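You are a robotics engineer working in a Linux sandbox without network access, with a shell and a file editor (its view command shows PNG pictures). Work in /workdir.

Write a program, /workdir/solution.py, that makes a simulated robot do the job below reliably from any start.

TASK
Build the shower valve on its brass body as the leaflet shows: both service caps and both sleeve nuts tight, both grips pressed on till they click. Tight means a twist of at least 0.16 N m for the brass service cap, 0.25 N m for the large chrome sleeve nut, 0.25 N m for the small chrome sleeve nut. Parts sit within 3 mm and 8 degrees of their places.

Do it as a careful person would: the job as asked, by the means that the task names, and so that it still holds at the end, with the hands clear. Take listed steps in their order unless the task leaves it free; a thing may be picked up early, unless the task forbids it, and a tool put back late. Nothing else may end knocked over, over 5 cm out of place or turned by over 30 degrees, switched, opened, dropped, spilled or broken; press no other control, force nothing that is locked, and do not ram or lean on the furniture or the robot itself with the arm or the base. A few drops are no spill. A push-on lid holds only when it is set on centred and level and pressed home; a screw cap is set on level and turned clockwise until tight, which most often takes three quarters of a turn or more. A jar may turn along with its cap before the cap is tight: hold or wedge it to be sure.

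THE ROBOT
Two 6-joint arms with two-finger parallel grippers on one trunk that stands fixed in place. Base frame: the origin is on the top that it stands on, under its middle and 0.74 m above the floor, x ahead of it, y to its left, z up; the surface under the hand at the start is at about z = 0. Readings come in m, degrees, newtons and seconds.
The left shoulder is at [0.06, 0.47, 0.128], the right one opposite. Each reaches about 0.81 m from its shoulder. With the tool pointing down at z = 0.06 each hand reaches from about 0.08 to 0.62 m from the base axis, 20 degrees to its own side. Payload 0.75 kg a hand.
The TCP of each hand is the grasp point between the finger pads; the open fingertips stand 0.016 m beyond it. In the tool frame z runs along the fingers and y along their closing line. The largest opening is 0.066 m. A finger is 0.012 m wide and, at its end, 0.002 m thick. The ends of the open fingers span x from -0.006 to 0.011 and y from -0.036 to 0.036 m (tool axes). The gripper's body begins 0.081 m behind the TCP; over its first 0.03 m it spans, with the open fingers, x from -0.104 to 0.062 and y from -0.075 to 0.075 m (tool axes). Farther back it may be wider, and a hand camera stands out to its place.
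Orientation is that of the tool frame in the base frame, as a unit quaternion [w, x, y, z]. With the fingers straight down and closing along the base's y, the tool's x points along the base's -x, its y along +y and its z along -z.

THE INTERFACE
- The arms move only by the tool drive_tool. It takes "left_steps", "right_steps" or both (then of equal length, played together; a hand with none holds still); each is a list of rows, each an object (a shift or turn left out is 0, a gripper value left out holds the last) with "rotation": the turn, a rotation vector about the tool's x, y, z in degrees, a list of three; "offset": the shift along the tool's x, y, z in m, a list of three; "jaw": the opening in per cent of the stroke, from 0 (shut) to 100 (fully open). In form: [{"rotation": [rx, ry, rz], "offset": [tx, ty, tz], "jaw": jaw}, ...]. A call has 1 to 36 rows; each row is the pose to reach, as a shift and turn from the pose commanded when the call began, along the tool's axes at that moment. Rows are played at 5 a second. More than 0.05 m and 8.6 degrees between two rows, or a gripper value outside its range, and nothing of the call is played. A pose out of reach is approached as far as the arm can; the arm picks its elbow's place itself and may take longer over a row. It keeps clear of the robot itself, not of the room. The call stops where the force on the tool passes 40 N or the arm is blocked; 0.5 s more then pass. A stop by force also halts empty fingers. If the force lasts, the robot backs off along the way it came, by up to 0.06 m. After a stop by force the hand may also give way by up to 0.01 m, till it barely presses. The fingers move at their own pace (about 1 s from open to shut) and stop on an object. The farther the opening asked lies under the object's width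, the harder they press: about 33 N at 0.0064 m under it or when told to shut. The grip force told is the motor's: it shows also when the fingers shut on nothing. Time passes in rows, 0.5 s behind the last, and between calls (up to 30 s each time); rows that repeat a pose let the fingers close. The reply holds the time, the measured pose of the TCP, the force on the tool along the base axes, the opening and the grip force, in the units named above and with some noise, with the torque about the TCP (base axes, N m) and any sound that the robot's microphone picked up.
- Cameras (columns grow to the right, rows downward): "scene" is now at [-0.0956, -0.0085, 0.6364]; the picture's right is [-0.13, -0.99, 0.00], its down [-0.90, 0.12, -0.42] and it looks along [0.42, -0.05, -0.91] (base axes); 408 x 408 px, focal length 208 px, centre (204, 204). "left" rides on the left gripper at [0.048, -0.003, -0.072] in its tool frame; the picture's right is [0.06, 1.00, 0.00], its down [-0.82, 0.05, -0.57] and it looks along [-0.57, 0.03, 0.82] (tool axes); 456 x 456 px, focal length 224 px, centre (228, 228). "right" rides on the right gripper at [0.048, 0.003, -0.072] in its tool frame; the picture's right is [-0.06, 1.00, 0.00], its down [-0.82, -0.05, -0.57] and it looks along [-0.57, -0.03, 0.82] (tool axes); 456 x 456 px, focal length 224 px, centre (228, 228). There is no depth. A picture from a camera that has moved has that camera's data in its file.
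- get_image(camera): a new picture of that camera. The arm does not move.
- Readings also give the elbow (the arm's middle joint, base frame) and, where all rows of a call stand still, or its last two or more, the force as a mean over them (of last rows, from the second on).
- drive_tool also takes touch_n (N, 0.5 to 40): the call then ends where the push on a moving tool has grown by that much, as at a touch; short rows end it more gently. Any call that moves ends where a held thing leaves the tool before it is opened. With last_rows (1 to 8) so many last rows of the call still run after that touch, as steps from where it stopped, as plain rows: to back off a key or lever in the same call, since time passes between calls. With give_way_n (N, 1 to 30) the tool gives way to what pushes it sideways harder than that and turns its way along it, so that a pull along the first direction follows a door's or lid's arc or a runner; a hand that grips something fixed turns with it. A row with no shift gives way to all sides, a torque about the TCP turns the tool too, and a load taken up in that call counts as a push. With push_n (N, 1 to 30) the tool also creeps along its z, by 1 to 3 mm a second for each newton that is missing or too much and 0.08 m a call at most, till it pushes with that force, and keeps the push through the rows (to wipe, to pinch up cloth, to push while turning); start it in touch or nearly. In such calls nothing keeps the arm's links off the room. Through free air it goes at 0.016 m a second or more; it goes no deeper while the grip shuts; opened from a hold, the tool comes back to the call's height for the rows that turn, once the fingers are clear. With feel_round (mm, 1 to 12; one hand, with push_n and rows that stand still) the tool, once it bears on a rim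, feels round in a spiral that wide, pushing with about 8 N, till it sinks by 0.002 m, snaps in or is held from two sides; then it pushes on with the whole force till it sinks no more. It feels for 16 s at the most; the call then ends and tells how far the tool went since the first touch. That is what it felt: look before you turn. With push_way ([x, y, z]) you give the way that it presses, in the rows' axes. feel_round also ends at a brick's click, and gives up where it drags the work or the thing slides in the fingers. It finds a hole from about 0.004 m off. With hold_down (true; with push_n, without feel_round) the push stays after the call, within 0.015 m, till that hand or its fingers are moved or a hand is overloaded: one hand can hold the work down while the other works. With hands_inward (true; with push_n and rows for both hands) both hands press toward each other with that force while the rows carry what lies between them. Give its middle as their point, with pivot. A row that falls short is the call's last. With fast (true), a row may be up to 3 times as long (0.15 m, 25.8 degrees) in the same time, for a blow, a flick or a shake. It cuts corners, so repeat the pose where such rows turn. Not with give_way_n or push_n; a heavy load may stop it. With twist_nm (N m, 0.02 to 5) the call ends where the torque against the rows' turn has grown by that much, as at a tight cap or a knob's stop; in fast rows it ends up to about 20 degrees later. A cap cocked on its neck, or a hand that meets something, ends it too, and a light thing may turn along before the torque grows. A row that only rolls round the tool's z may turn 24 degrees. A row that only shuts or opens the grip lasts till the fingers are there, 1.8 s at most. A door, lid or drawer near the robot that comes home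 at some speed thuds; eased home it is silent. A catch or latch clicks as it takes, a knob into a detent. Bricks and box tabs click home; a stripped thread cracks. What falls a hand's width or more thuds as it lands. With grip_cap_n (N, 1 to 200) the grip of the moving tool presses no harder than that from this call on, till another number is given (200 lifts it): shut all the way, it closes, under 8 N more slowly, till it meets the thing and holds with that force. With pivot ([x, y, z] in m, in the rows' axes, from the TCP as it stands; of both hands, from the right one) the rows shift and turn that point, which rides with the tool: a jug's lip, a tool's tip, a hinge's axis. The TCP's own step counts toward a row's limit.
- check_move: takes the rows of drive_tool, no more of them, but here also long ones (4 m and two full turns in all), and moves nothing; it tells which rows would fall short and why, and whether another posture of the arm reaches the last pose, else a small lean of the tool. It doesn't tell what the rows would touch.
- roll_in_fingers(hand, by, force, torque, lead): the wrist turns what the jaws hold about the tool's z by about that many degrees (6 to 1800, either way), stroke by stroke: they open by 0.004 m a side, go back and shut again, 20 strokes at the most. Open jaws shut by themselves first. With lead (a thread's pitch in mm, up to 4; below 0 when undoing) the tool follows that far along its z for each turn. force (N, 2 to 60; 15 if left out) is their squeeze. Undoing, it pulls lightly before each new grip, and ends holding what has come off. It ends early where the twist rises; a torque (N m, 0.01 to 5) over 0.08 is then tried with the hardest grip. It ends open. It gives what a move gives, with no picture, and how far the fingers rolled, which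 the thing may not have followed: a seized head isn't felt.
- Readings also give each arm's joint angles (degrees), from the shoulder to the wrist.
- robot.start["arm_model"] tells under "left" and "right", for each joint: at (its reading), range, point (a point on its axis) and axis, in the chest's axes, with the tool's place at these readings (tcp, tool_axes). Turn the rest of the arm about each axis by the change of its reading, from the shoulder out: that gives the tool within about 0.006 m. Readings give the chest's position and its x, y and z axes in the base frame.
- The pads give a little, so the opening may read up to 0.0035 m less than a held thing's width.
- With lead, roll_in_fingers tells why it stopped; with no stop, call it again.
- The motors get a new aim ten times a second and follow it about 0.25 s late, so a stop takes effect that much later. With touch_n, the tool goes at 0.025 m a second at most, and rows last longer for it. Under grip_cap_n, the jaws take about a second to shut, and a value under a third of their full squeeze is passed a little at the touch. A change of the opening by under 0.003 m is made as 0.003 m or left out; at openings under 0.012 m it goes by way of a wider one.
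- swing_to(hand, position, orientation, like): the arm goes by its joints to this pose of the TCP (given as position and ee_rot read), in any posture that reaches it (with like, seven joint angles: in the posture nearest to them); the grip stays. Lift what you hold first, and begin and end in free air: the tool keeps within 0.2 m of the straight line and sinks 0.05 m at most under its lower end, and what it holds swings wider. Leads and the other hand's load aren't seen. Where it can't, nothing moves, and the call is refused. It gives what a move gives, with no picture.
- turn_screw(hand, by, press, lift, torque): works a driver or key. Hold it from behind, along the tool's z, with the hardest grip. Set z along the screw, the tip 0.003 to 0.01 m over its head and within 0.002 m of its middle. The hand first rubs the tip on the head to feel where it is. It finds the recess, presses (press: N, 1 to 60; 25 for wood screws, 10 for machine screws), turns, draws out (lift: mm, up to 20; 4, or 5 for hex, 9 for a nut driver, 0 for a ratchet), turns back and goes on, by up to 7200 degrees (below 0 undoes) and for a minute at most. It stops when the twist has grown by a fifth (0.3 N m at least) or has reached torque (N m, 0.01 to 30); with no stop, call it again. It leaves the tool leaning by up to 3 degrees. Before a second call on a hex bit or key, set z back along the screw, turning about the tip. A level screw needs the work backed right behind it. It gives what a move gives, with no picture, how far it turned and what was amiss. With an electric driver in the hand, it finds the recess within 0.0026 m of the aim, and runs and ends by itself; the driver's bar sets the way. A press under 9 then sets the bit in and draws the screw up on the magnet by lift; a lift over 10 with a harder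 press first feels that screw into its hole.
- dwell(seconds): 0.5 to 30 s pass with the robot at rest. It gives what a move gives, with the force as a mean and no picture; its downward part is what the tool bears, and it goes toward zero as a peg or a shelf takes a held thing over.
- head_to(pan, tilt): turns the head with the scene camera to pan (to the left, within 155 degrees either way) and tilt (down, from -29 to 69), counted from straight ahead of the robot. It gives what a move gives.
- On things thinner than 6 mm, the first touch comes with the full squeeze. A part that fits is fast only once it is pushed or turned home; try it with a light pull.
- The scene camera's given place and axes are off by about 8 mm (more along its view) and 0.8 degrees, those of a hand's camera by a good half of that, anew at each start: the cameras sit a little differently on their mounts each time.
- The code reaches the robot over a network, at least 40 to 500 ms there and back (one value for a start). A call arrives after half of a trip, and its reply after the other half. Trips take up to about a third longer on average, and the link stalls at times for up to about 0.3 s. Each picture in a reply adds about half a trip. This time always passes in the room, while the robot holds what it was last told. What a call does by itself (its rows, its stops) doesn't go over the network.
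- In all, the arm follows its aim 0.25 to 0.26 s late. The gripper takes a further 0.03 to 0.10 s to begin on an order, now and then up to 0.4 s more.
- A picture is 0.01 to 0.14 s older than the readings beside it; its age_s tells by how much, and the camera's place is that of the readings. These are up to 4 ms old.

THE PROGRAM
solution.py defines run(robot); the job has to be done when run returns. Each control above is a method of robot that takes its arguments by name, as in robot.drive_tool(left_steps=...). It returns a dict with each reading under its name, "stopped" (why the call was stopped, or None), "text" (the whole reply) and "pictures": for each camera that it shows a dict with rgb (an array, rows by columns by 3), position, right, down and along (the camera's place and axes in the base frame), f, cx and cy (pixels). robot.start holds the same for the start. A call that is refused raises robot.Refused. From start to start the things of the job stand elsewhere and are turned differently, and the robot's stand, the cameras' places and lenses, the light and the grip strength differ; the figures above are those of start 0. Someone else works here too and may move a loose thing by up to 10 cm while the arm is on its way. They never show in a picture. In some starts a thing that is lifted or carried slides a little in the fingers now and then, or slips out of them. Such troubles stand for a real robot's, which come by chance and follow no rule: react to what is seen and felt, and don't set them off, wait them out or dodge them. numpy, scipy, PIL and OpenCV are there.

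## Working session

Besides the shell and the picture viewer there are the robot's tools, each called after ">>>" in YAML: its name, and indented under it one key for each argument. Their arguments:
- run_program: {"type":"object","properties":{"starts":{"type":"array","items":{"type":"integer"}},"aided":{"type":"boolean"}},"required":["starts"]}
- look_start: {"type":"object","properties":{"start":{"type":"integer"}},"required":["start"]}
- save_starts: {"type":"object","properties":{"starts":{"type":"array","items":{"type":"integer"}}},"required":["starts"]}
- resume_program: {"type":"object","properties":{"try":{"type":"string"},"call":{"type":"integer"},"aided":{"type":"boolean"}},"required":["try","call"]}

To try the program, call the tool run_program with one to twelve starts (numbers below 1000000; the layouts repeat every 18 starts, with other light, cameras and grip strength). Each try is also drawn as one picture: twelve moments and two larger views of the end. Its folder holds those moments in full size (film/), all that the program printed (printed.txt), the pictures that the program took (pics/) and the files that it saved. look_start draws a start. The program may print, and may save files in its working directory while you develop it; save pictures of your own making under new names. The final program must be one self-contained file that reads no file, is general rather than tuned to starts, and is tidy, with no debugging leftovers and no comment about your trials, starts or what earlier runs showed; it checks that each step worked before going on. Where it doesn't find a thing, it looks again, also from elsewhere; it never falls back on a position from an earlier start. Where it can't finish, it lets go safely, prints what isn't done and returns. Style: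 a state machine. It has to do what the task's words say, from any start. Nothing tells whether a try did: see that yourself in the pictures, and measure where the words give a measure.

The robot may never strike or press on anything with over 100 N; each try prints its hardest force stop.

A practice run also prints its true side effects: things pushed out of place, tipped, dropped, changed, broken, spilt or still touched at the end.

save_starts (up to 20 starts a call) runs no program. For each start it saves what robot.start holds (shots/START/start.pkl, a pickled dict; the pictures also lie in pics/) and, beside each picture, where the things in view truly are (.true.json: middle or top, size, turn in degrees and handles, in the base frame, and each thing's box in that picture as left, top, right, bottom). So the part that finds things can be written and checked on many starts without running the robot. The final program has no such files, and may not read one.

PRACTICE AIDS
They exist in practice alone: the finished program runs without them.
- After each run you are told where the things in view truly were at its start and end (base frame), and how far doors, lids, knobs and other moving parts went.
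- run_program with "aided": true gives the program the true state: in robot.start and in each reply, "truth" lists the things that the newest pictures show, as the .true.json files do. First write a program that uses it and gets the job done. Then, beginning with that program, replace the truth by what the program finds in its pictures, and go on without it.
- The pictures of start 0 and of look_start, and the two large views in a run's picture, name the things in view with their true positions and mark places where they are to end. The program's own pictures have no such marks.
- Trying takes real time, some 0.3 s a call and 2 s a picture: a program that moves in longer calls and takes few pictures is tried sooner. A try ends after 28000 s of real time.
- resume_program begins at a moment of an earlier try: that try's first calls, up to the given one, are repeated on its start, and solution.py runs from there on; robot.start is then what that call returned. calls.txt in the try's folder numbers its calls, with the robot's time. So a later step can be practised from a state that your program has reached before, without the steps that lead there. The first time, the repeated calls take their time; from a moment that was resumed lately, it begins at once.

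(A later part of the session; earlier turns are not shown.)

```bash
cd /workdir; wc -l src/*.py; ls; ls runs
```

```text
   149 src/a_geometry.py
   325 src/b_board.py
   179 src/c_parts.py
    70 src/c_spot.py
   287 src/d_arm.py
    52 src/dev_base.py
    29 src/dev_cal.py
    36 src/dev_data.py
    45 src/dev_job.py
   111 src/dev_mech.py
    32 src/dev_photo.py
    16 src/dev_run.py
   173 src/e_scene.py
   130 src/f_plan.py
   117 src/g_cell.py
   155 src/h_skills.py
   231 src/i_job.py
  2137 total
__pycache__
ba.pkl
ba.py
cal.py
cal2.py
fing.py
fr.py
kin.py
layouts.pkl
lib.py
lib0.py
mk.sh
mont.py
mv.py
mv2.py
old_d_arm.py
pics
plot.py
ports.py
pv.py
runs
shots
solution.py
src
start0
t1.py
t10.py
t11.py
t12.py
t13.py
t14.py
t15.py
t16.py
t2.py
t3.py
t4.py
t5.py
t6.py
t7.py
t8.py
t9.py
v
002_start1
003_start0
004_start0
005_start0
005_start1
005_start2
006_start0
007_start0
008_start0
009_start0
010_start0
011_start0
012_start0
013_start0
014_start0
015_start0
016_start0
017_start0
018_start4
018_start6
019_start4
020_start4
021_start4
022_start13
022_start2
022_start4
022_start6
023_start2
```

```bash
cd /workdir; cat src/a_geometry.py src/d_arm.py
```

```text
from collections import Counter
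from functools import cached_property

import cv2
import numpy as np
from scipy.spatial.transform import Rotation

MM = 0.001
DEG = np.pi / 180
UP = np.array([0.0, 0.0, 1.0])


class Trouble(Exception):
    """A step did not work out."""


# --------------------------------------------------------------------------
# Geometry. Poses are 4 x 4 matrices; lengths are metres, angles radians.
# --------------------------------------------------------------------------

def rot_z(angle):
    c, s = np.cos(angle), np.sin(angle)
    return np.array([[c, -s, 0], [s, c, 0], [0, 0, 1]])


def rot_y(angle):
    c, s = np.cos(angle), np.sin(angle)
    return np.array([[c, 0, s], [0, 1, 0], [-s, 0, c]])


def turn(vector):
    return cv2.Rodrigues(np.asarray(vector, float))[0]


def turn_vector(rotation):
    return Rotation.from_matrix(rotation).as_rotvec()


def pose(position=(0, 0, 0), rotation=None):
    matrix = np.eye(4)
    matrix[:3, 3] = position
    if rotation is not None:
        matrix[:3, :3] = rotation
    return matrix


def inverse(matrix):
    return pose(-matrix[:3, :3].T @ matrix[:3, 3], matrix[:3, :3].T)


def apply(matrix, points):
    return np.asarray(points) @ matrix[:3, :3].T + matrix[:3, 3]


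def nudged(matrix, change):
    """The pose shifted by change[:3] and turned about its origin by change[3:]."""
    return pose(matrix[:3, 3] + change[:3], turn(change[3:]) @ matrix[:3, :3])


def difference(target, origin):
    """The change that takes origin to target; the reverse of nudged."""
    return np.r_[target[:3, 3] - origin[:3, 3], turn_vector(target[:3, :3] @ origin[:3, :3].T)]


def raised(matrix, height):
    return pose(matrix[:3, 3] + height * UP, matrix[:3, :3])


def line(start, end, step):
    """The poses after start on the straight way to end."""
    change = difference(end, start)
    count = int(norm(change[:3]) / step) + 1
    return [nudged(start, change * k / count) for k in range(1, count + 1)]


def eased(poses):
    """The poses after the first, with the last step taken ever more slowly."""
    before = poses[max(len(poses) - 2, 0)]
    step = difference(poses[-1], before)
    return poses[1:-1] + [nudged(before, share * step) for share in (0.5, 0.75, 0.88, 0.95, 1)]


def norm(vector):
    return float(np.linalg.norm(vector))


def unit(vectors):
    return vectors / (np.linalg.norm(vectors, axis=-1, keepdims=True) + 1e-12)


def turn_between(start, end):
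    """The smallest rotation that takes one direction to another."""
    axis = np.cross(start, end)
    return turn(unit(axis) * np.arctan2(norm(axis), np.dot(start, end)))


def grid(xs, ys, z=0.0):
    return np.stack(np.meshgrid(xs, ys, [z], indexing="ij"), -1)[:, :, 0]


def slopes(function, size, step=1e-6):
    """The value of a function at zero and its Jacobian there."""
    value = function(np.zeros(size))
    return value, np.stack([(function(step * e) - value) / step for e in np.eye(size)], -1)


# --------------------------------------------------------------------------
# Kinematics of one arm, with its six moving joints.
# --------------------------------------------------------------------------

UPPER_ARM = np.array([0.05955, 0.0, 0.3])
FOREARM = 0.3
WRIST_TO_TCP = 0.1997
ELBOW_OFFSET = np.arctan2(UPPER_ARM[0], UPPER_ARM[2])
WRIST_REACH = 0.598
JOINT_LOW = np.array([-170, -98, 15, -80, 8, -170]) * DEG
JOINT_HIGH = np.array([170, 66, 168, 80, 122, 170]) * DEG
ROLL_LIMIT = 160 * DEG


def forward(joints, shoulder):
    upper = rot_z(joints[0]) @ rot_y(joints[1])
    fore = upper @ rot_y(joints[2])
    tool = fore @ rot_z(joints[3]) @ rot_y(joints[4]) @ rot_z(joints[5])
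    return pose(shoulder + upper @ UPPER_ARM + FOREARM * fore[:, 2] + WRIST_TO_TCP * tool[:, 2], tool)


def solve_joints(tool, shoulder):
    """Elbow-up joint angles; the elbow is straight if the pose is out of reach."""
    wrist = tool[:3, 3] - WRIST_TO_TCP * tool[:3, 2] - shoulder
    heading = np.arctan2(wrist[1], wrist[0])
    upper = norm(UPPER_ARM)
    bend = np.arccos(np.clip((wrist @ wrist - upper ** 2 - FOREARM ** 2) / (2 * upper * FOREARM), -1, 1))
    lift = (np.arctan2(norm(wrist[:2]), wrist[2]) - ELBOW_OFFSET
            - np.arctan2(FOREARM * np.sin(bend), upper + FOREARM * np.cos(bend)))
    elbow = bend + ELBOW_OFFSET
    hand = (rot_z(heading) @ rot_y(lift + elbow)).T @ tool[:3, :3]
    return np.array([heading, lift, elbow, np.arctan2(hand[1, 2], hand[0, 2]),
                     np.arccos(np.clip(hand[2, 2], -1, 1)), np.arctan2(hand[2, 1], -hand[2, 0])])


def gravity_load(joints):
    """Rough torques of the arm's own weight on the shoulder, elbow and wrist joints."""
    fore = joints[1] + joints[2]
    tool_out = np.sin(fore) * np.cos(joints[4]) + np.cos(fore) * np.cos(joints[3]) * np.sin(joints[4])
    roll = -0.62 * np.sin(fore) * np.sin(joints[3]) * np.sin(joints[4])
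    elbow = 3.35 * np.sin(fore) + 0.62 * tool_out
    return np.array([elbow + 6.05 * np.sin(joints[1] + ELBOW_OFFSET), elbow, roll, 0.62 * tool_out])



# --------------------------------------------------------------------------
# An arm. Its readings differ from its true pose by joint offsets, sag and the
# fit of its base, which are learned from pictures of the board. Its joints
# trail their commands by their friction, which is learned from every move.
# Poses are true ones unless they are called commands.
# --------------------------------------------------------------------------

OFFSETS, MOUNT, SAG, BASE_SHIFT, BASE_TILT = slice(0, 6), slice(6, 12), slice(12, 16), slice(16, 19), slice(19, 21)
ERROR_SIGMA = np.r_[np.array([1.5, 1.5, 1.5, 3, 3, 2]) * DEG, [6 * MM] * 3, [0.5 * DEG] * 3,
                    np.array([0.1, 0.3, 1.0, 1.0]) * DEG, np.array([6, 6, 2]) * MM, [0.8 * DEG] * 2]
STIFFNESS = np.array([300, 300, 300, 80, 80, 10.0])
FRICTION = np.array([0.12, 0.1, 0.3, 0.2, 0.2, 0.2]) * DEG
FRICTION_PER_LOAD = np.array([0.085, 0.03, 0, 0]) * DEG
DROOP_PER_LOAD = np.array([0.09, 0, 0, 0]) * DEG
LEAD_GAIN = 4
TRIM_GAIN = np.array([0.75, 0.75, 0.6])
ROW_SHIFT = 35 * MM
ROW_TURN = 7.5 * DEG
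MAX_ROWS = 36


class Arm:
    def __init__(self, robot, side):
        self.robot, self.side = robot, side
        start = robot.start
        self.sign = 1 if side == "left" else -1
        self.shoulder = np.array(start["chest position"]) + start["arm_model"][side]["point"][1]
        self.errors = np.zeros(len(ERROR_SIGMA))
        self.lead, self.trim = np.zeros(6), np.zeros(6)
        self.jaw = FULL_OPENING
        self.heard = ""
        self.take(start)
        self.planned = self.joints
        self.command = forward(self.joints, self.shoulder)
        picture = Picture(start["pictures"][side])
        self.tint = picture.tint
        self.nominal_mount = inverse(self.command) @ picture.camera

    # ---- readings and the model of their errors

    def take(self, reply):
        self.reply = reply
        w, x, y, z = reply[self.side + "_ee_rot"]
        read = pose(reply[self.side + "_position"], Rotation.from_quat([x, y, z, w]).as_matrix())
        self.joints = solve_joints(read, self.shoulder)
        self.opening = reply[self.side + "_opening"]
        self.heard += "".join(line for line in reply["text"].split("\n") if line.startswith("heard"))

    def base(self, errors):
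        return pose(self.shoulder + errors[BASE_SHIFT], turn(np.r_[errors[BASE_TILT], 0]))

    @staticmethod
    def offsets(joints, errors):
        return errors[OFFSETS] + np.r_[0, errors[SAG] * gravity_load(joints), 0]

    def tool_at(self, joints, errors):
        return self.base(errors) @ forward(joints + self.offsets(joints, errors), 0)

    def mount_at(self, errors):
        return nudged(self.nominal_mount, errors[MOUNT])

    @property
    def tool(self):
        return self.tool_at(self.joints, self.errors)

    @property
    def mount(self):
        return self.mount_at(self.errors)

    def joints_for(self, tool):
        joints = solve_joints(inverse(self.base(self.errors)) @ tool, 0)
        return joints - self.offsets(joints - self.errors[OFFSETS], self.errors)

    def stretch(self, tool):
        """The distance from the shoulder to the wrist."""
        return norm(tool[:3, 3] - WRIST_TO_TCP * tool[:3, 2] - self.shoulder - self.errors[BASE_SHIFT])

    def reaches(self, tool):
        if self.stretch(tool) > WRIST_REACH:
            return False
        joints = self.joints_for(tool)
        return bool(((joints > JOINT_LOW) & (joints < JOINT_HIGH)).all())

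    def look(self):
        picture = Picture(self.robot.get_image(camera=self.side)["pictures"][self.side], self.tint)
        self.tint = picture.tint
        self.joints = solve_joints(picture.camera @ inverse(self.nominal_mount), self.shoulder)
        picture.joints, picture.opening = self.joints, self.opening
        self.place_camera(picture)
        return picture

    def place_camera(self, picture):
        picture.mount = self.mount
        picture.camera = self.tool_at(picture.joints, self.errors) @ picture.mount
        picture.fingers = finger_mask(picture, 2)

    # ---- poses in the arm's own terms

    def heading(self, point):
        return np.arctan2(point[1] - self.shoulder[1], point[0] - self.shoulder[0])

    def radius(self, point):
        return norm((point - self.shoulder)[:2])

    def point(self, heading, radius, height):
        return np.r_[self.shoulder[:2] + radius * np.array([np.cos(heading), np.sin(heading)]), height]

    def facing(self, point, roll=0.0, lean=0.0, sway=0.0):
        """Fingers down at a point: rolled at the wrist, their tips leaning outward and swaying to the left."""
        return pose(point, rot_z(self.heading(point)) @ turn([sway, -lean, 0]) @ rot_y(np.pi) @ rot_z(roll))

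    def terms(self, tool):
        """Heading, radius, height, roll, lean and sway of a pose."""
        point = tool[:3, 3]
        local = rot_z(self.heading(point)).T @ tool[:3, :3]
        tilt = turn_between(-UP, local[:, 2])
        rolled = rot_y(np.pi).T @ tilt.T @ local
        sway, lean, _ = turn_vector(tilt) * [1, -1, 0]
        return np.array([self.heading(point), self.radius(point), point[2],
                         np.arctan2(rolled[1, 0], rolled[0, 0]), lean, sway])

    def nearest(self, terms):
        """The pose with these terms, or else the nearest in reach that leans and sways otherwise."""
        point = self.point(*terms[:3])
        roll, lean, sway = terms[3:]
        for share in np.arange(0, 1.01, 0.04):
            for aim in (60 * DEG, 0.0):
                tool = self.facing(point, np.clip(roll, -ROLL_LIMIT, ROLL_LIMIT) if share else roll,
                                   lean + share * (aim - lean), sway * (1 - share))
                if self.reaches(tool):
                    return tool
        raise Trouble(f"the {self.side} hand cannot reach {point.round(3)}")

    def path(self, *waypoints):
        """The poses after the first waypoint, through the others, swinging round the shoulder."""
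        poses = []
        for start, end in zip(waypoints, waypoints[1:]):
            first, last = self.terms(start), self.terms(end)
            step = last - first
            length = norm([step[0] * max(first[1], last[1]), step[1], step[2]])
            angle = norm([step[0] - step[3], step[4], step[5]]) + 0.3 * norm(step[4:])
            count = int(np.ceil(max(length / ROW_SHIFT, angle / ROW_TURN) - 1e-3))
            poses += [self.nearest(first + step * k / count) for k in range(1, count)] + [end] * (count > 0)
        return poses

    # ---- motion

    def play(self, commands, **options):
        """Plays commands. Gives why the robot stopped them, or None."""
        poses, previous = [], self.command
        for command in commands:
            change = difference(command, previous)
            only_rolls = np.allclose(command[:3, 2:], previous[:3, 2:], atol=1e-6)
            count = int(np.ceil(max(norm(change[:3]) / 0.048, norm(change[3:]) / ((23 if only_rolls else 8.3) * DEG), 1e-6)))
            poses += [nudged(previous, change * k / count) for k in range(1, count + 1)]
            previous = command
        for first in range(0, len(poses), MAX_ROWS):
            chunk = poses[first:first + MAX_ROWS]
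            steps = [inverse(self.command) @ command for command in chunk]
            rows = [{"offset": step[:3, 3].tolist(), "rotation": (turn_vector(step[:3, :3]) / DEG).tolist(),
                     "jaw": 100 * self.jaw / FULL_OPENING} for step in steps]
            self.take(self.robot.drive_tool(**{self.side + "_steps": rows}, **options))
            self.command = chunk[-1]
            if self.reply["stopped"]:
                self.command = forward(self.joints, self.shoulder)
                return self.reply["stopped"]
        return None

    def give(self, joints):
        """How far each joint gives, and how far the tool gives, for each newton that it presses down."""
        here = self.tool_at(joints, self.errors)
        lever = slopes(lambda change: here[2, 3:] - self.tool_at(joints + change, self.errors)[2, 3:], 6)[1][0]
        return lever / STIFFNESS, lever @ (lever / STIFFNESS)

    def follow(self, poses, force=0.0, **options):
        """Follows poses, leading each joint by its droop and friction and pressing down with a force."""
        commands = []
        for tool, push in zip(poses, np.broadcast_to(force, len(poses))):
            joints = self.joints_for(tool)
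            load = gravity_load(joints)
            friction = FRICTION + np.r_[0, FRICTION_PER_LOAD * np.abs(load), 0]
            self.lead = np.clip(self.lead + LEAD_GAIN * (joints - self.planned), -friction, friction)
            self.planned = joints
            aim = joints + self.lead - np.r_[0, DROOP_PER_LOAD * load, 0] + (push * self.give(joints)[0] if push else 0)
            commands.append(nudged(forward(aim, self.shoulder), self.trim))
        return self.play(commands, **options)

    def go(self, poses):
        """A move through free air, which has to arrive."""
        stopped = self.follow(poses + poses[-1:])
        if stopped:
            raise Trouble(f"the {self.side} hand was stopped: {stopped}")
        if norm(difference(self.tool, poses[-1])[:3]) > 25 * MM:
            self.command = forward(self.joints, self.shoulder)
            raise Trouble(f"the {self.side} hand did not arrive")

    def correct(self, target, point):
        """Trims the commands by most of what a point that rides with the tool misses its place by."""
        tool = self.tool
        shift = TRIM_GAIN * (apply(target, point) - apply(tool, point))
        rotation = 0.4 * difference(target, tool)[3:]
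        self.trim += np.r_[shift - np.cross(rotation, tool[:3, :3] @ point), rotation]

    def creep(self, start, end, point=(0, 0, 0), legs=3):
        """Goes slowly and straight from the pose last aimed at to another, correcting after each leg."""
        poses = line(start, end, min(2.5 * MM, norm(difference(end, start)[:3]) / (2 * legs) + 1e-6))
        for leg in np.array_split(np.arange(len(poses)), min(legs, len(poses))):
            self.correct(start, point)
            self.go([poses[i] for i in leg])
            start = poses[leg[-1]]

    def resync_roll(self):
        """With the wrist free, takes out what the command's roll is reckoned wrongly by after a stop."""
        ahead = solve_joints(self.command, self.shoulder)[5] - self.joints[5]
        self.command = self.command @ pose(rotation=rot_z(np.clip(ahead, -0.3 * DEG, 0.3 * DEG) - ahead))

    def set_jaw(self, opening):
        self.jaw = float(np.clip(opening, 0, FULL_OPENING))
        return self.play([self.command] * 2)


SIGHT_SIGMA = np.array([0.4 * MM] * 3 + [0.1 * DEG] * 3)


class Calibration:
    """The body's pose and both arms' errors, fitted to sightings of the board and of the fingers."""

    def __init__(self, arms, body):
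        self.arms = arms
        self.prior = np.r_[body[:2, 3], np.arctan2(body[1, 0], body[0, 0]), 0 * ERROR_SIGMA, 0 * ERROR_SIGMA]
        self.sigma = np.r_[0.02, 0.02, 4 * DEG, ERROR_SIGMA, ERROR_SIGMA]
        self.scaled = np.zeros(len(self.sigma))
        self.sightings, self.linear = [], []

    @property
    def body(self):
        return self.body_at(self.prior + self.scaled * self.sigma)

    @staticmethod
    def body_at(values):
        return pose([values[0], values[1], 0], rot_z(values[2]))

    def unknowns(self, arm):
        """Where the body's place and this arm's errors are among all the unknowns."""
        return np.r_[0:3, 3 + self.arms.index(arm) * len(ERROR_SIGMA) + np.arange(len(ERROR_SIGMA))]

    def add_board(self, arm, joints, camera, information):
        """A camera pose that was measured in the body's frame."""
        def predicted(values):
            return inverse(self.body_at(values)) @ arm.tool_at(joints, values[3:]) @ arm.mount_at(values[3:])
        self.add(arm, predicted, camera, information, SIGHT_SIGMA)

    def add_fingers(self, arm, mount, information):
        """A camera pose that was measured in the tool's frame."""
        self.add(arm, lambda values: arm.mount_at(values[3:]), mount, information, 0.6 * SIGHT_SIGMA)

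    def add(self, arm, predicted, measured, information, slop):
        total = information - information @ np.linalg.solve(information + np.diag(1 / slop ** 2), information)
        values, vectors = np.linalg.eigh((total + total.T) / 2)
        weight = np.sqrt(np.maximum(values, 0))[:, None] * vectors.T
        self.sightings.append((self.unknowns(arm), lambda unknowns: weight @ difference(predicted(unknowns), measured)))
        self.linear.append(self.linearised(*self.sightings[-1]))
        self.solve()

    def linearised(self, index, misses):
        here = self.scaled[index]
        value, part = slopes(lambda step: misses(self.prior[index] + (here + step) * self.sigma[index]), len(index), 1e-4)
        jacobian = np.zeros((6, len(self.sigma)))
        jacobian[:, index] = part
        return value - part @ here, jacobian

    def solve(self):
        values, jacobians = map(np.array, zip(*self.linear))
        weights = np.ones(len(values))
        for _ in range(8):
            rows = (jacobians * weights[:, None, None]).reshape(-1, len(self.sigma))
            self.scaled = -np.linalg.solve(rows.T @ rows + np.eye(len(self.sigma)), rows.T @ (values * weights[:, None]).ravel())
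            weights = (1 + ((values + jacobians @ self.scaled) ** 2).sum(1) / 16) ** -0.5
        for arm in self.arms:
            arm.errors = (self.scaled * self.sigma)[self.unknowns(arm)[3:]]

    def refine(self):
        """Fits again from the present estimate, to take out what linearising has left."""
        self.linear = [self.linearised(*sighting) for sighting in self.sightings]
        self.solve()
```

```bash
cd /workdir; cat src/b_board.py
```

```text
# --------------------------------------------------------------------------
# Pictures and the valve body in them. The body's frame lies on the table
# under the thermostat port, x toward the flow port and y toward HOT.
# --------------------------------------------------------------------------

BOARD_X = (-45 * MM, 140 * MM)
BOARD_Y = 115 * MM
BOARD_TOP = 12 * MM
BOARD_BEVEL = 1.1 * MM
LABEL_X = (-38.7 * MM, -23 * MM)
LABEL_Y = (50.2 * MM, 89.7 * MM)
MAT_TINT = np.array([0.735, 0.855, 1.0])
BOARD_EDGE, HOT_EDGE, COLD_EDGE, BORE_EDGE = range(4)
EDGE_CHANNELS = np.array([[1, 0, -1], [1, -1, 0], [-1, 0, 1], [-0.5, -0.5, 0]])


class Port:
    """A threaded socket on the body: its place, the edge of its bore and its outer radius."""

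    def __init__(self, x, y, edge_height, bore, outer):
        self.place = np.array([x, y, 0.0]) * MM
        self.edge_height = edge_height * MM
        self.bore = bore * MM
        self.outer = outer * MM


PORTS = {
    "hot": Port(0, 70, 60.4, 8.15, 11.6),
    "cold": Port(0, -70, 60.4, 8.15, 11.6),
    "thermostat": Port(0, 0, 70.1, 15.9, 20.8),
    "flow": Port(84.8, 0, 66.6, 12.55, 16.6),
}


class Picture:
    """A picture, white-balanced on the blue mat, and the pose of its camera."""

    def __init__(self, data, tint=None):
        raw = np.asarray(data["rgb"], np.float32)
        colours = raw[::3, ::3].reshape(-1, 3)
        red, blue = colours[:, 0], colours[:, 2]
        mat = colours[(blue > 45) & (blue < 200) & (red < 0.94 * blue) & (red > 0.5 * blue)]
        if len(mat) > 1500 or tint is None:
            tint = np.median(mat / mat[:, 2:], 0) if len(mat) else MAT_TINT
        self.tint = tint
        self.rgb = raw * (MAT_TINT / tint * tint[1] / MAT_TINT[1]).astype(np.float32)
        self.level = float(np.median(mat[:, 1]) / MAT_TINT[1]) if len(mat) > 300 else 110.0
        self.size = np.array(raw.shape[1::-1])
        self.focal = data["f"]
        self.centre = np.array([data["cx"], data["cy"]]) - 0.5
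        axes = np.stack([data["right"], data["down"], data["along"]], 1)
        self.camera = pose(data["position"], Rotation.from_matrix(axes).as_matrix())
        self.fingers = np.zeros(raw.shape[:2], bool)

    @cached_property
    def classes(self):
        return likeness(self.rgb, self.level)

    def project(self, points, camera=None):
        camera = self.camera if camera is None else camera
        local = (points - camera[:3, 3]) @ camera[:3, :3]
        return self.centre + self.focal * local[..., :2] / np.maximum(local[..., 2:], 1e-4)

    def rays(self, pixels):
        flat = (np.asarray(pixels, float) - self.centre) / self.focal
        return flat @ self.camera[:3, :2].T + self.camera[:3, 2]

    def at_height(self, pixels, height):
        """Where the rays through these pixels meet a level plane."""
        rays, eye = self.rays(pixels), self.camera[:3, 3]
        return eye + rays * (height - eye[2]) / np.minimum(rays[..., 2:], -1e-3)

    def shows(self, pixels, margin=3):
        return ((pixels > margin) & (pixels < self.size - 1 - margin)).all(-1)


def sample(image, pixels):
    """Interpolated values at a two-dimensional array of pixel positions."""
    pixels = np.clip(pixels, -9, 9999).astype(np.float32)
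    return cv2.remap(image, pixels[..., 0], pixels[..., 1], cv2.INTER_LINEAR)


def is_wood(colour):
    red, green, blue = np.moveaxis(colour + 3, -1, 0)
    return (red > 1.25 * blue) & (red < 3.3 * blue) & (red < 1.7 * green) & (red > 35)


def is_warm(colour):
    red, green, blue = np.moveaxis(colour + 3, -1, 0)
    return (red > 1.25 * blue) & (red < 1.9 * green) & (red > 40)


def is_mat(colour):
    red, green, blue = np.moveaxis(colour + 3, -1, 0)
    return (blue > 1.08 * red) & (blue > 25) & (blue > green)


class EdgeSearch:
    """Colour profiles across expected edges, in half-pixel steps from inside to outside."""

    def __init__(self, image, pixels, normals, reach):
        self.pixels, self.normals = pixels, normals
        steps = np.arange(-reach - 3, reach + 3.01, 0.5)
        along = normals[:, None, ::-1] * [1, -1]
        across = pixels[:, None] + steps[None, :, None] * normals[:, None]
        self.profile = sum(sample(image, across + k * along) for k in (-1, 0, 1)) / 3
        self.steps = steps[6:-6]
        self.inside, self.outside = self.profile[:, 2:-10], self.profile[:, 10:-2]
        p = self.profile
        self.drop = (p[:, 4:-8] + p[:, 5:-7] - p[:, 7:-5] - p[:, 8:-4]) / 2

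    def best(self, strength, allowed):
        """The strongest allowed edge of each profile: its pixel position and strength."""
        peak = np.zeros(strength.shape, bool)
        peak[:, 1:-1] = (strength[:, 1:-1] >= strength[:, :-2]) & (strength[:, 1:-1] > strength[:, 2:])
        score = np.where(allowed & peak, strength, 0)
        row, i = np.arange(len(score)), np.clip(score.argmax(1), 1, score.shape[1] - 2)
        before, top, after = strength[row, i - 1], strength[row, i], strength[row, i + 1]
        shift = np.clip((before - after) / np.minimum(before - 2 * top + after, -1e-6), -1, 1)
        return self.pixels + (self.steps[i] + 0.25 * shift)[:, None] * self.normals, score[row, i]


def image_normals(picture, camera, points, tangents, outward):
    """Pixel positions of points on edges, and the edges' outward normals in the picture."""
    pixels = picture.project(points, camera)
    along = unit(picture.project(points + 1e-4 * tangents, camera) - pixels)
    normals = along[:, ::-1] * [1, -1]
    side = ((picture.project(points + 1e-4 * outward, camera) - pixels) * normals).sum(1)
    return pixels, normals * np.where(side < 0, -1, 1)[:, None]


def robust_fit(misses, prior_offset, prior_sigma, scale, noise):
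    """Gauss-Newton on pixel misses with a prior. Gives the change and the misses' information."""
    size = len(prior_sigma)
    value, jacobian = slopes(misses, size)
    stiffness = np.diag(1 / np.asarray(prior_sigma) ** 2)
    change = np.zeros(size)
    for width in (4 * scale, 2 * scale, scale, scale, scale):
        weight = 1 / (1 + ((value + jacobian @ change) / width) ** 2) / noise ** 2
        information = jacobian.T @ (jacobian * weight[:, None])
        change = -np.linalg.solve(information + stiffness, jacobian.T @ (value * weight) + stiffness @ prior_offset)
    return change, information


def rectangle_edges(xs, ys, height, kind, counts, inset):
    rows = []
    for axis, count in enumerate(counts):
        ends = (ys, xs)[axis]
        for sign, level in zip((-1, 1), (xs, ys)[axis]):
            side = np.zeros((count, 7))
            side[:, axis], side[:, 2], side[:, 3 + axis], side[:, 6] = level, height, sign, kind
            side[:, 1 - axis] = np.linspace(ends[0] + inset, ends[1] - inset, count)
            rows.append(side)
    return np.vstack(rows)


def body_edges(eye, open_ports):
    """Points on the body's edges as seen from eye: position, outward direction and kind."""
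    board = rectangle_edges(BOARD_X, (-BOARD_Y, BOARD_Y), BOARD_TOP - BOARD_BEVEL, BOARD_EDGE, (50, 44), 7 * MM)
    board[((eye - board[:, :3]) * board[:, 3:6]).sum(1) > 0, 2] = BOARD_BEVEL
    edges = [board,
             rectangle_edges(LABEL_X, LABEL_Y, BOARD_TOP, HOT_EDGE, (12, 6), 3 * MM),
             rectangle_edges(LABEL_X, (-LABEL_Y[1], -LABEL_Y[0]), BOARD_TOP, COLD_EDGE, (12, 6), 3 * MM)]
    angles = np.arange(20) * np.pi / 10
    ring = np.c_[np.cos(angles), np.sin(angles), 0 * angles]
    for port in (PORTS[name] for name in open_ports):
        edges.append(np.c_[port.place + port.edge_height * UP + port.bore * ring, ring, np.full(20, BORE_EDGE)])
    return np.vstack(edges)


def track_body(picture, camera, sigma, reaches, open_ports=()):
    """Refines a camera's pose in the body's frame. Gives it, its information and the count of edges."""
    start, information, count = camera, np.zeros((6, 6)), 0
    for reach in reaches:
        edges = body_edges(camera[:3, 3], open_ports if reach <= 3 else ())
        points, outward, kind = edges[:, :3], edges[:, 3:6], edges[:, 6:].astype(int)
        pixels, normals = image_normals(picture, camera, points, np.cross(UP, outward), outward)
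        search = EdgeSearch(picture.rgb, pixels, normals, reach)
        inside, outside = search.inside + 3, search.outside
        allowed = np.select(
            [kind == BOARD_EDGE, kind == HOT_EDGE, kind == COLD_EDGE],
            [is_wood(inside) & is_mat(outside),
             (inside[..., 0] > 1.8 * inside[..., 1]) & is_wood(outside),
             (inside[..., 2] > 1.2 * inside[..., 0]) & is_wood(outside)],
            is_warm(outside) & (inside[..., 0] > 1.3 * inside[..., 2]) & (inside[..., 1] < 0.7 * outside[..., 1]))
        found, strength = search.best((search.drop * EDGE_CHANNELS[kind]).sum(2), allowed)
        good = (strength > 8) & picture.shows(found)
        if good.sum() < 12:
            return start, np.zeros((6, 6)), 0

        def misses(change):
            return ((picture.project(points[good], nudged(camera, change)) - found[good]) * normals[good]).sum(1)

        change, information = robust_fit(misses, difference(camera, start), sigma, max(0.3, reach / 8), 0.5)
        count = int((np.abs(misses(change)) < 0.5).sum())
        camera = nudged(camera, change)
    return camera, information, count


def best_footprint(picture, evidence, height, inside, xs, ys, yaws, extent):
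    """The table pose of a shape, given by inside(points, growth), that the evidence fits best."""
    cell = 2 * MM
    half = int(extent / cell)
    table = grid(np.arange(xs[0] - half * cell, xs[1] + half * cell, cell),
                 np.arange(ys[0] - half * cell, ys[1] + half * cell, cell), height)
    top_view = sample(evidence.astype(np.float32), picture.project(table))
    local = grid(np.arange(-half, half + 1) * cell, np.arange(-half, half + 1) * cell)
    results = []
    for yaw in yaws:
        turned = local @ rot_z(yaw)
        template = (2.0 * inside(turned, 0) - inside(turned, 15 * MM)).astype(np.float32)
        score = cv2.matchTemplate(top_view, template, cv2.TM_CCORR) / np.abs(template).sum()
        i, j = np.unravel_index(score.argmax(), score.shape)
        results.append((score[i, j], pose(table[i + half, j + half] * [1, 1, 0], rot_z(yaw))))
    return max(results, key=lambda result: result[0])


def locate_board(picture, near=None):
    """The body's rough pose from the wood and brass in a picture, or None."""
    def inside(points, growth):
        x, y = points[..., 0], points[..., 1]
        return (x > BOARD_X[0] - growth) & (x < BOARD_X[1] + growth) & (np.abs(y) < BOARD_Y + growth)

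    xs, ys, yaws = (0.1, 0.45), (-0.3, 0.3), np.arange(-30, 31, 3) * DEG
    if near is not None:
        xs, ys = near[:2, 3:] + [-0.07, 0.07]
        yaws = np.arctan2(near[1, 0], near[0, 0]) + np.arange(-10, 11, 2) * DEG
    evidence = 1.0 * is_warm(picture.rgb) - is_mat(picture.rgb)
    score, body = best_footprint(picture, evidence, BOARD_TOP, inside, xs, ys, yaws, 0.23)
    return body if score > 0.4 else None


LEAFLET_HALF_WIDTH = 0.21
LEAFLET_DEPTH = 0.195
LEAFLET_HEIGHT = 0.265
LEAFLET_SLOPE = 1.58


def locate_leaflet(pictures, near, spread):
    """The pose of the middle of the leaflet's lower edge, within spread (x, y, yaw) of a pose; or None."""
    along, up = np.linspace(-1, 1, 29) * LEAFLET_HALF_WIDTH, np.linspace(0.008, 0.07, 8)
    rim = [[0.005, y, 0.008] for y in along] + [[z / LEAFLET_SLOPE, s * 0.204, z] for z in up for s in (-1, 1)]
    beside = [[-0.008, y, 0] for y in along] + [[z / LEAFLET_SLOPE, s * 0.224, z] for z in up for s in (-1, 1)]
    xs, ys, yaws = (np.arange(-width, width, step) for width, step in zip(spread, (3 * MM, 5 * MM, 1.5 * DEG)))
    places = apply(near, grid(xs, ys)).reshape(-1, 1, 3)
    turns = [near[:3, :3] @ rot_z(yaw) for yaw in yaws]
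    scores = np.zeros((len(turns), len(places)))
    for picture in pictures:
        mat = is_mat(picture.rgb)
        paper = ~mat & (picture.rgb.min(2) > 0.95 * picture.level)
        evidence = np.where(picture.fingers, 0, 1.0 * paper - mat).astype(np.float32)
        for score, turned in zip(scores, turns):
            for sign, points in ((1, rim), (-1, beside)):
                score += sign * sample(evidence, picture.project(places + np.array(points) @ turned.T)).mean(1)
    i, j = np.unravel_index(scores.argmax(), scores.shape)
    return pose(places[j, 0], turns[i]) if scores[i, j] > 0.9 else None


# --------------------------------------------------------------------------
# The fingers in a hand camera's picture.
# --------------------------------------------------------------------------

FULL_OPENING = 66 * MM
FINGERTIP = 16 * MM
FINGER_OUTLINE = np.array([[13.87, 13.26, -9], [9.4, 0.2, 16.36], [-0.72, 0.02, 16.0], [-9.91, 2.56, -9]]) * MM
FINGER_HULL = np.array([[9.8, 0, 16.6], [-1.2, 0, 16.3], [9.8, 2.5, 16.6], [14.5, 14, -9], [-10.5, 2, -9],
                        [22, 35, -50], [24, 48, -58], [-34, 6, -75], [-20, 70, -75]]) * MM


def finger_mask(picture, growth):
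    """The pixels that the fingers cover, and those up to growth pixels from them."""
    mask = np.zeros(picture.rgb.shape[:2], np.uint8)
    for side in (-1, 1):
        pixels = picture.project((FINGER_HULL + [0, picture.opening / 2, 0]) * [1, side, 1], picture.mount)
        cv2.fillConvexPoly(mask, cv2.convexHull(pixels.round().astype(np.int32)), 1)
    return cv2.dilate(mask, np.ones((2 * growth + 1,) * 2)) > 0


def behind_fingers(picture, points, pixels):
    """Which points the fingers hide; they hide nothing that lies between them."""
    column, row = np.moveaxis(np.clip(pixels.round().astype(int), 0, picture.size - 1), -1, 0)
    aside = np.abs(apply(picture.mount @ inverse(picture.camera), points)[..., 1]) - picture.opening / 2
    return picture.fingers[row, column] & (aside > -1.5 * MM)


def finger_edges(opening):
    """Points on the outline of both fingertips in the tool's frame, with tangents and outward directions."""
    points, tangents, outward = [], [], []
    for side in (-1, 1):
        corners = (FINGER_OUTLINE + [0, opening / 2, 0]) * [1, side, 1]
        for i, first, last, count, out in ((0, 0, 0.9, 14, 1), (1, 0.2, 0.8, 6, 0), (2, 0.1, 1, 14, 0)):
            step = corners[i + 1] - corners[i]
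            points.append(corners[i] + step * np.linspace(first, last, count)[:, None])
            tangents.append(np.tile(unit(step), (count, 1)))
            outward.append(np.tile([1.0, 0, 0] if out else [0, -side, 0.0], (count, 1)))
    return np.vstack(points), np.vstack(tangents), np.vstack(outward)


def measure_fingers(pictures, mount):
    """The camera's pose in the tool's frame from the open fingers, with its information, or None."""
    picture = pictures[0]
    bright = np.percentile([p.rgb.max(2) for p in pictures], 75, axis=0).astype(np.float32)
    points, tangents, outward = finger_edges(FULL_OPENING)
    normals = image_normals(picture, mount, points, tangents, outward)[1]
    clipped = cv2.GaussianBlur(np.minimum(bright, 80), (0, 0), 1.5)
    span = np.arange(-16, 16.1, 1.0) * MM
    shifts = np.vstack([grid(span, span, z).reshape(-1, 3) for z in span[::4]])
    pixels = picture.project(points - shifts[:, None], mount)
    contrast = (sample(clipped, pixels + 2.5 * normals) - sample(clipped, pixels - 2.5 * normals)).mean(1)
    camera = nudged(mount, np.r_[shifts[contrast.argmax()], 0, 0, 0])
    for reach in (5, 3, 2):
        search = EdgeSearch(bright, *image_normals(picture, camera, points, tangents, outward), reach)
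        found, strength = search.best(-search.drop, search.inside < 55)
        good = strength > 12
        if good.sum() < 35:
            return None

        def misses(change):
            return ((picture.project(points, nudged(camera, change)) - found) * search.normals).sum(1)[good]

        change, information = robust_fit(misses, difference(camera, mount), [0.01] * 3 + [DEG] * 3, 0.4, 0.6)
        camera = nudged(camera, change)
    return camera, information
```

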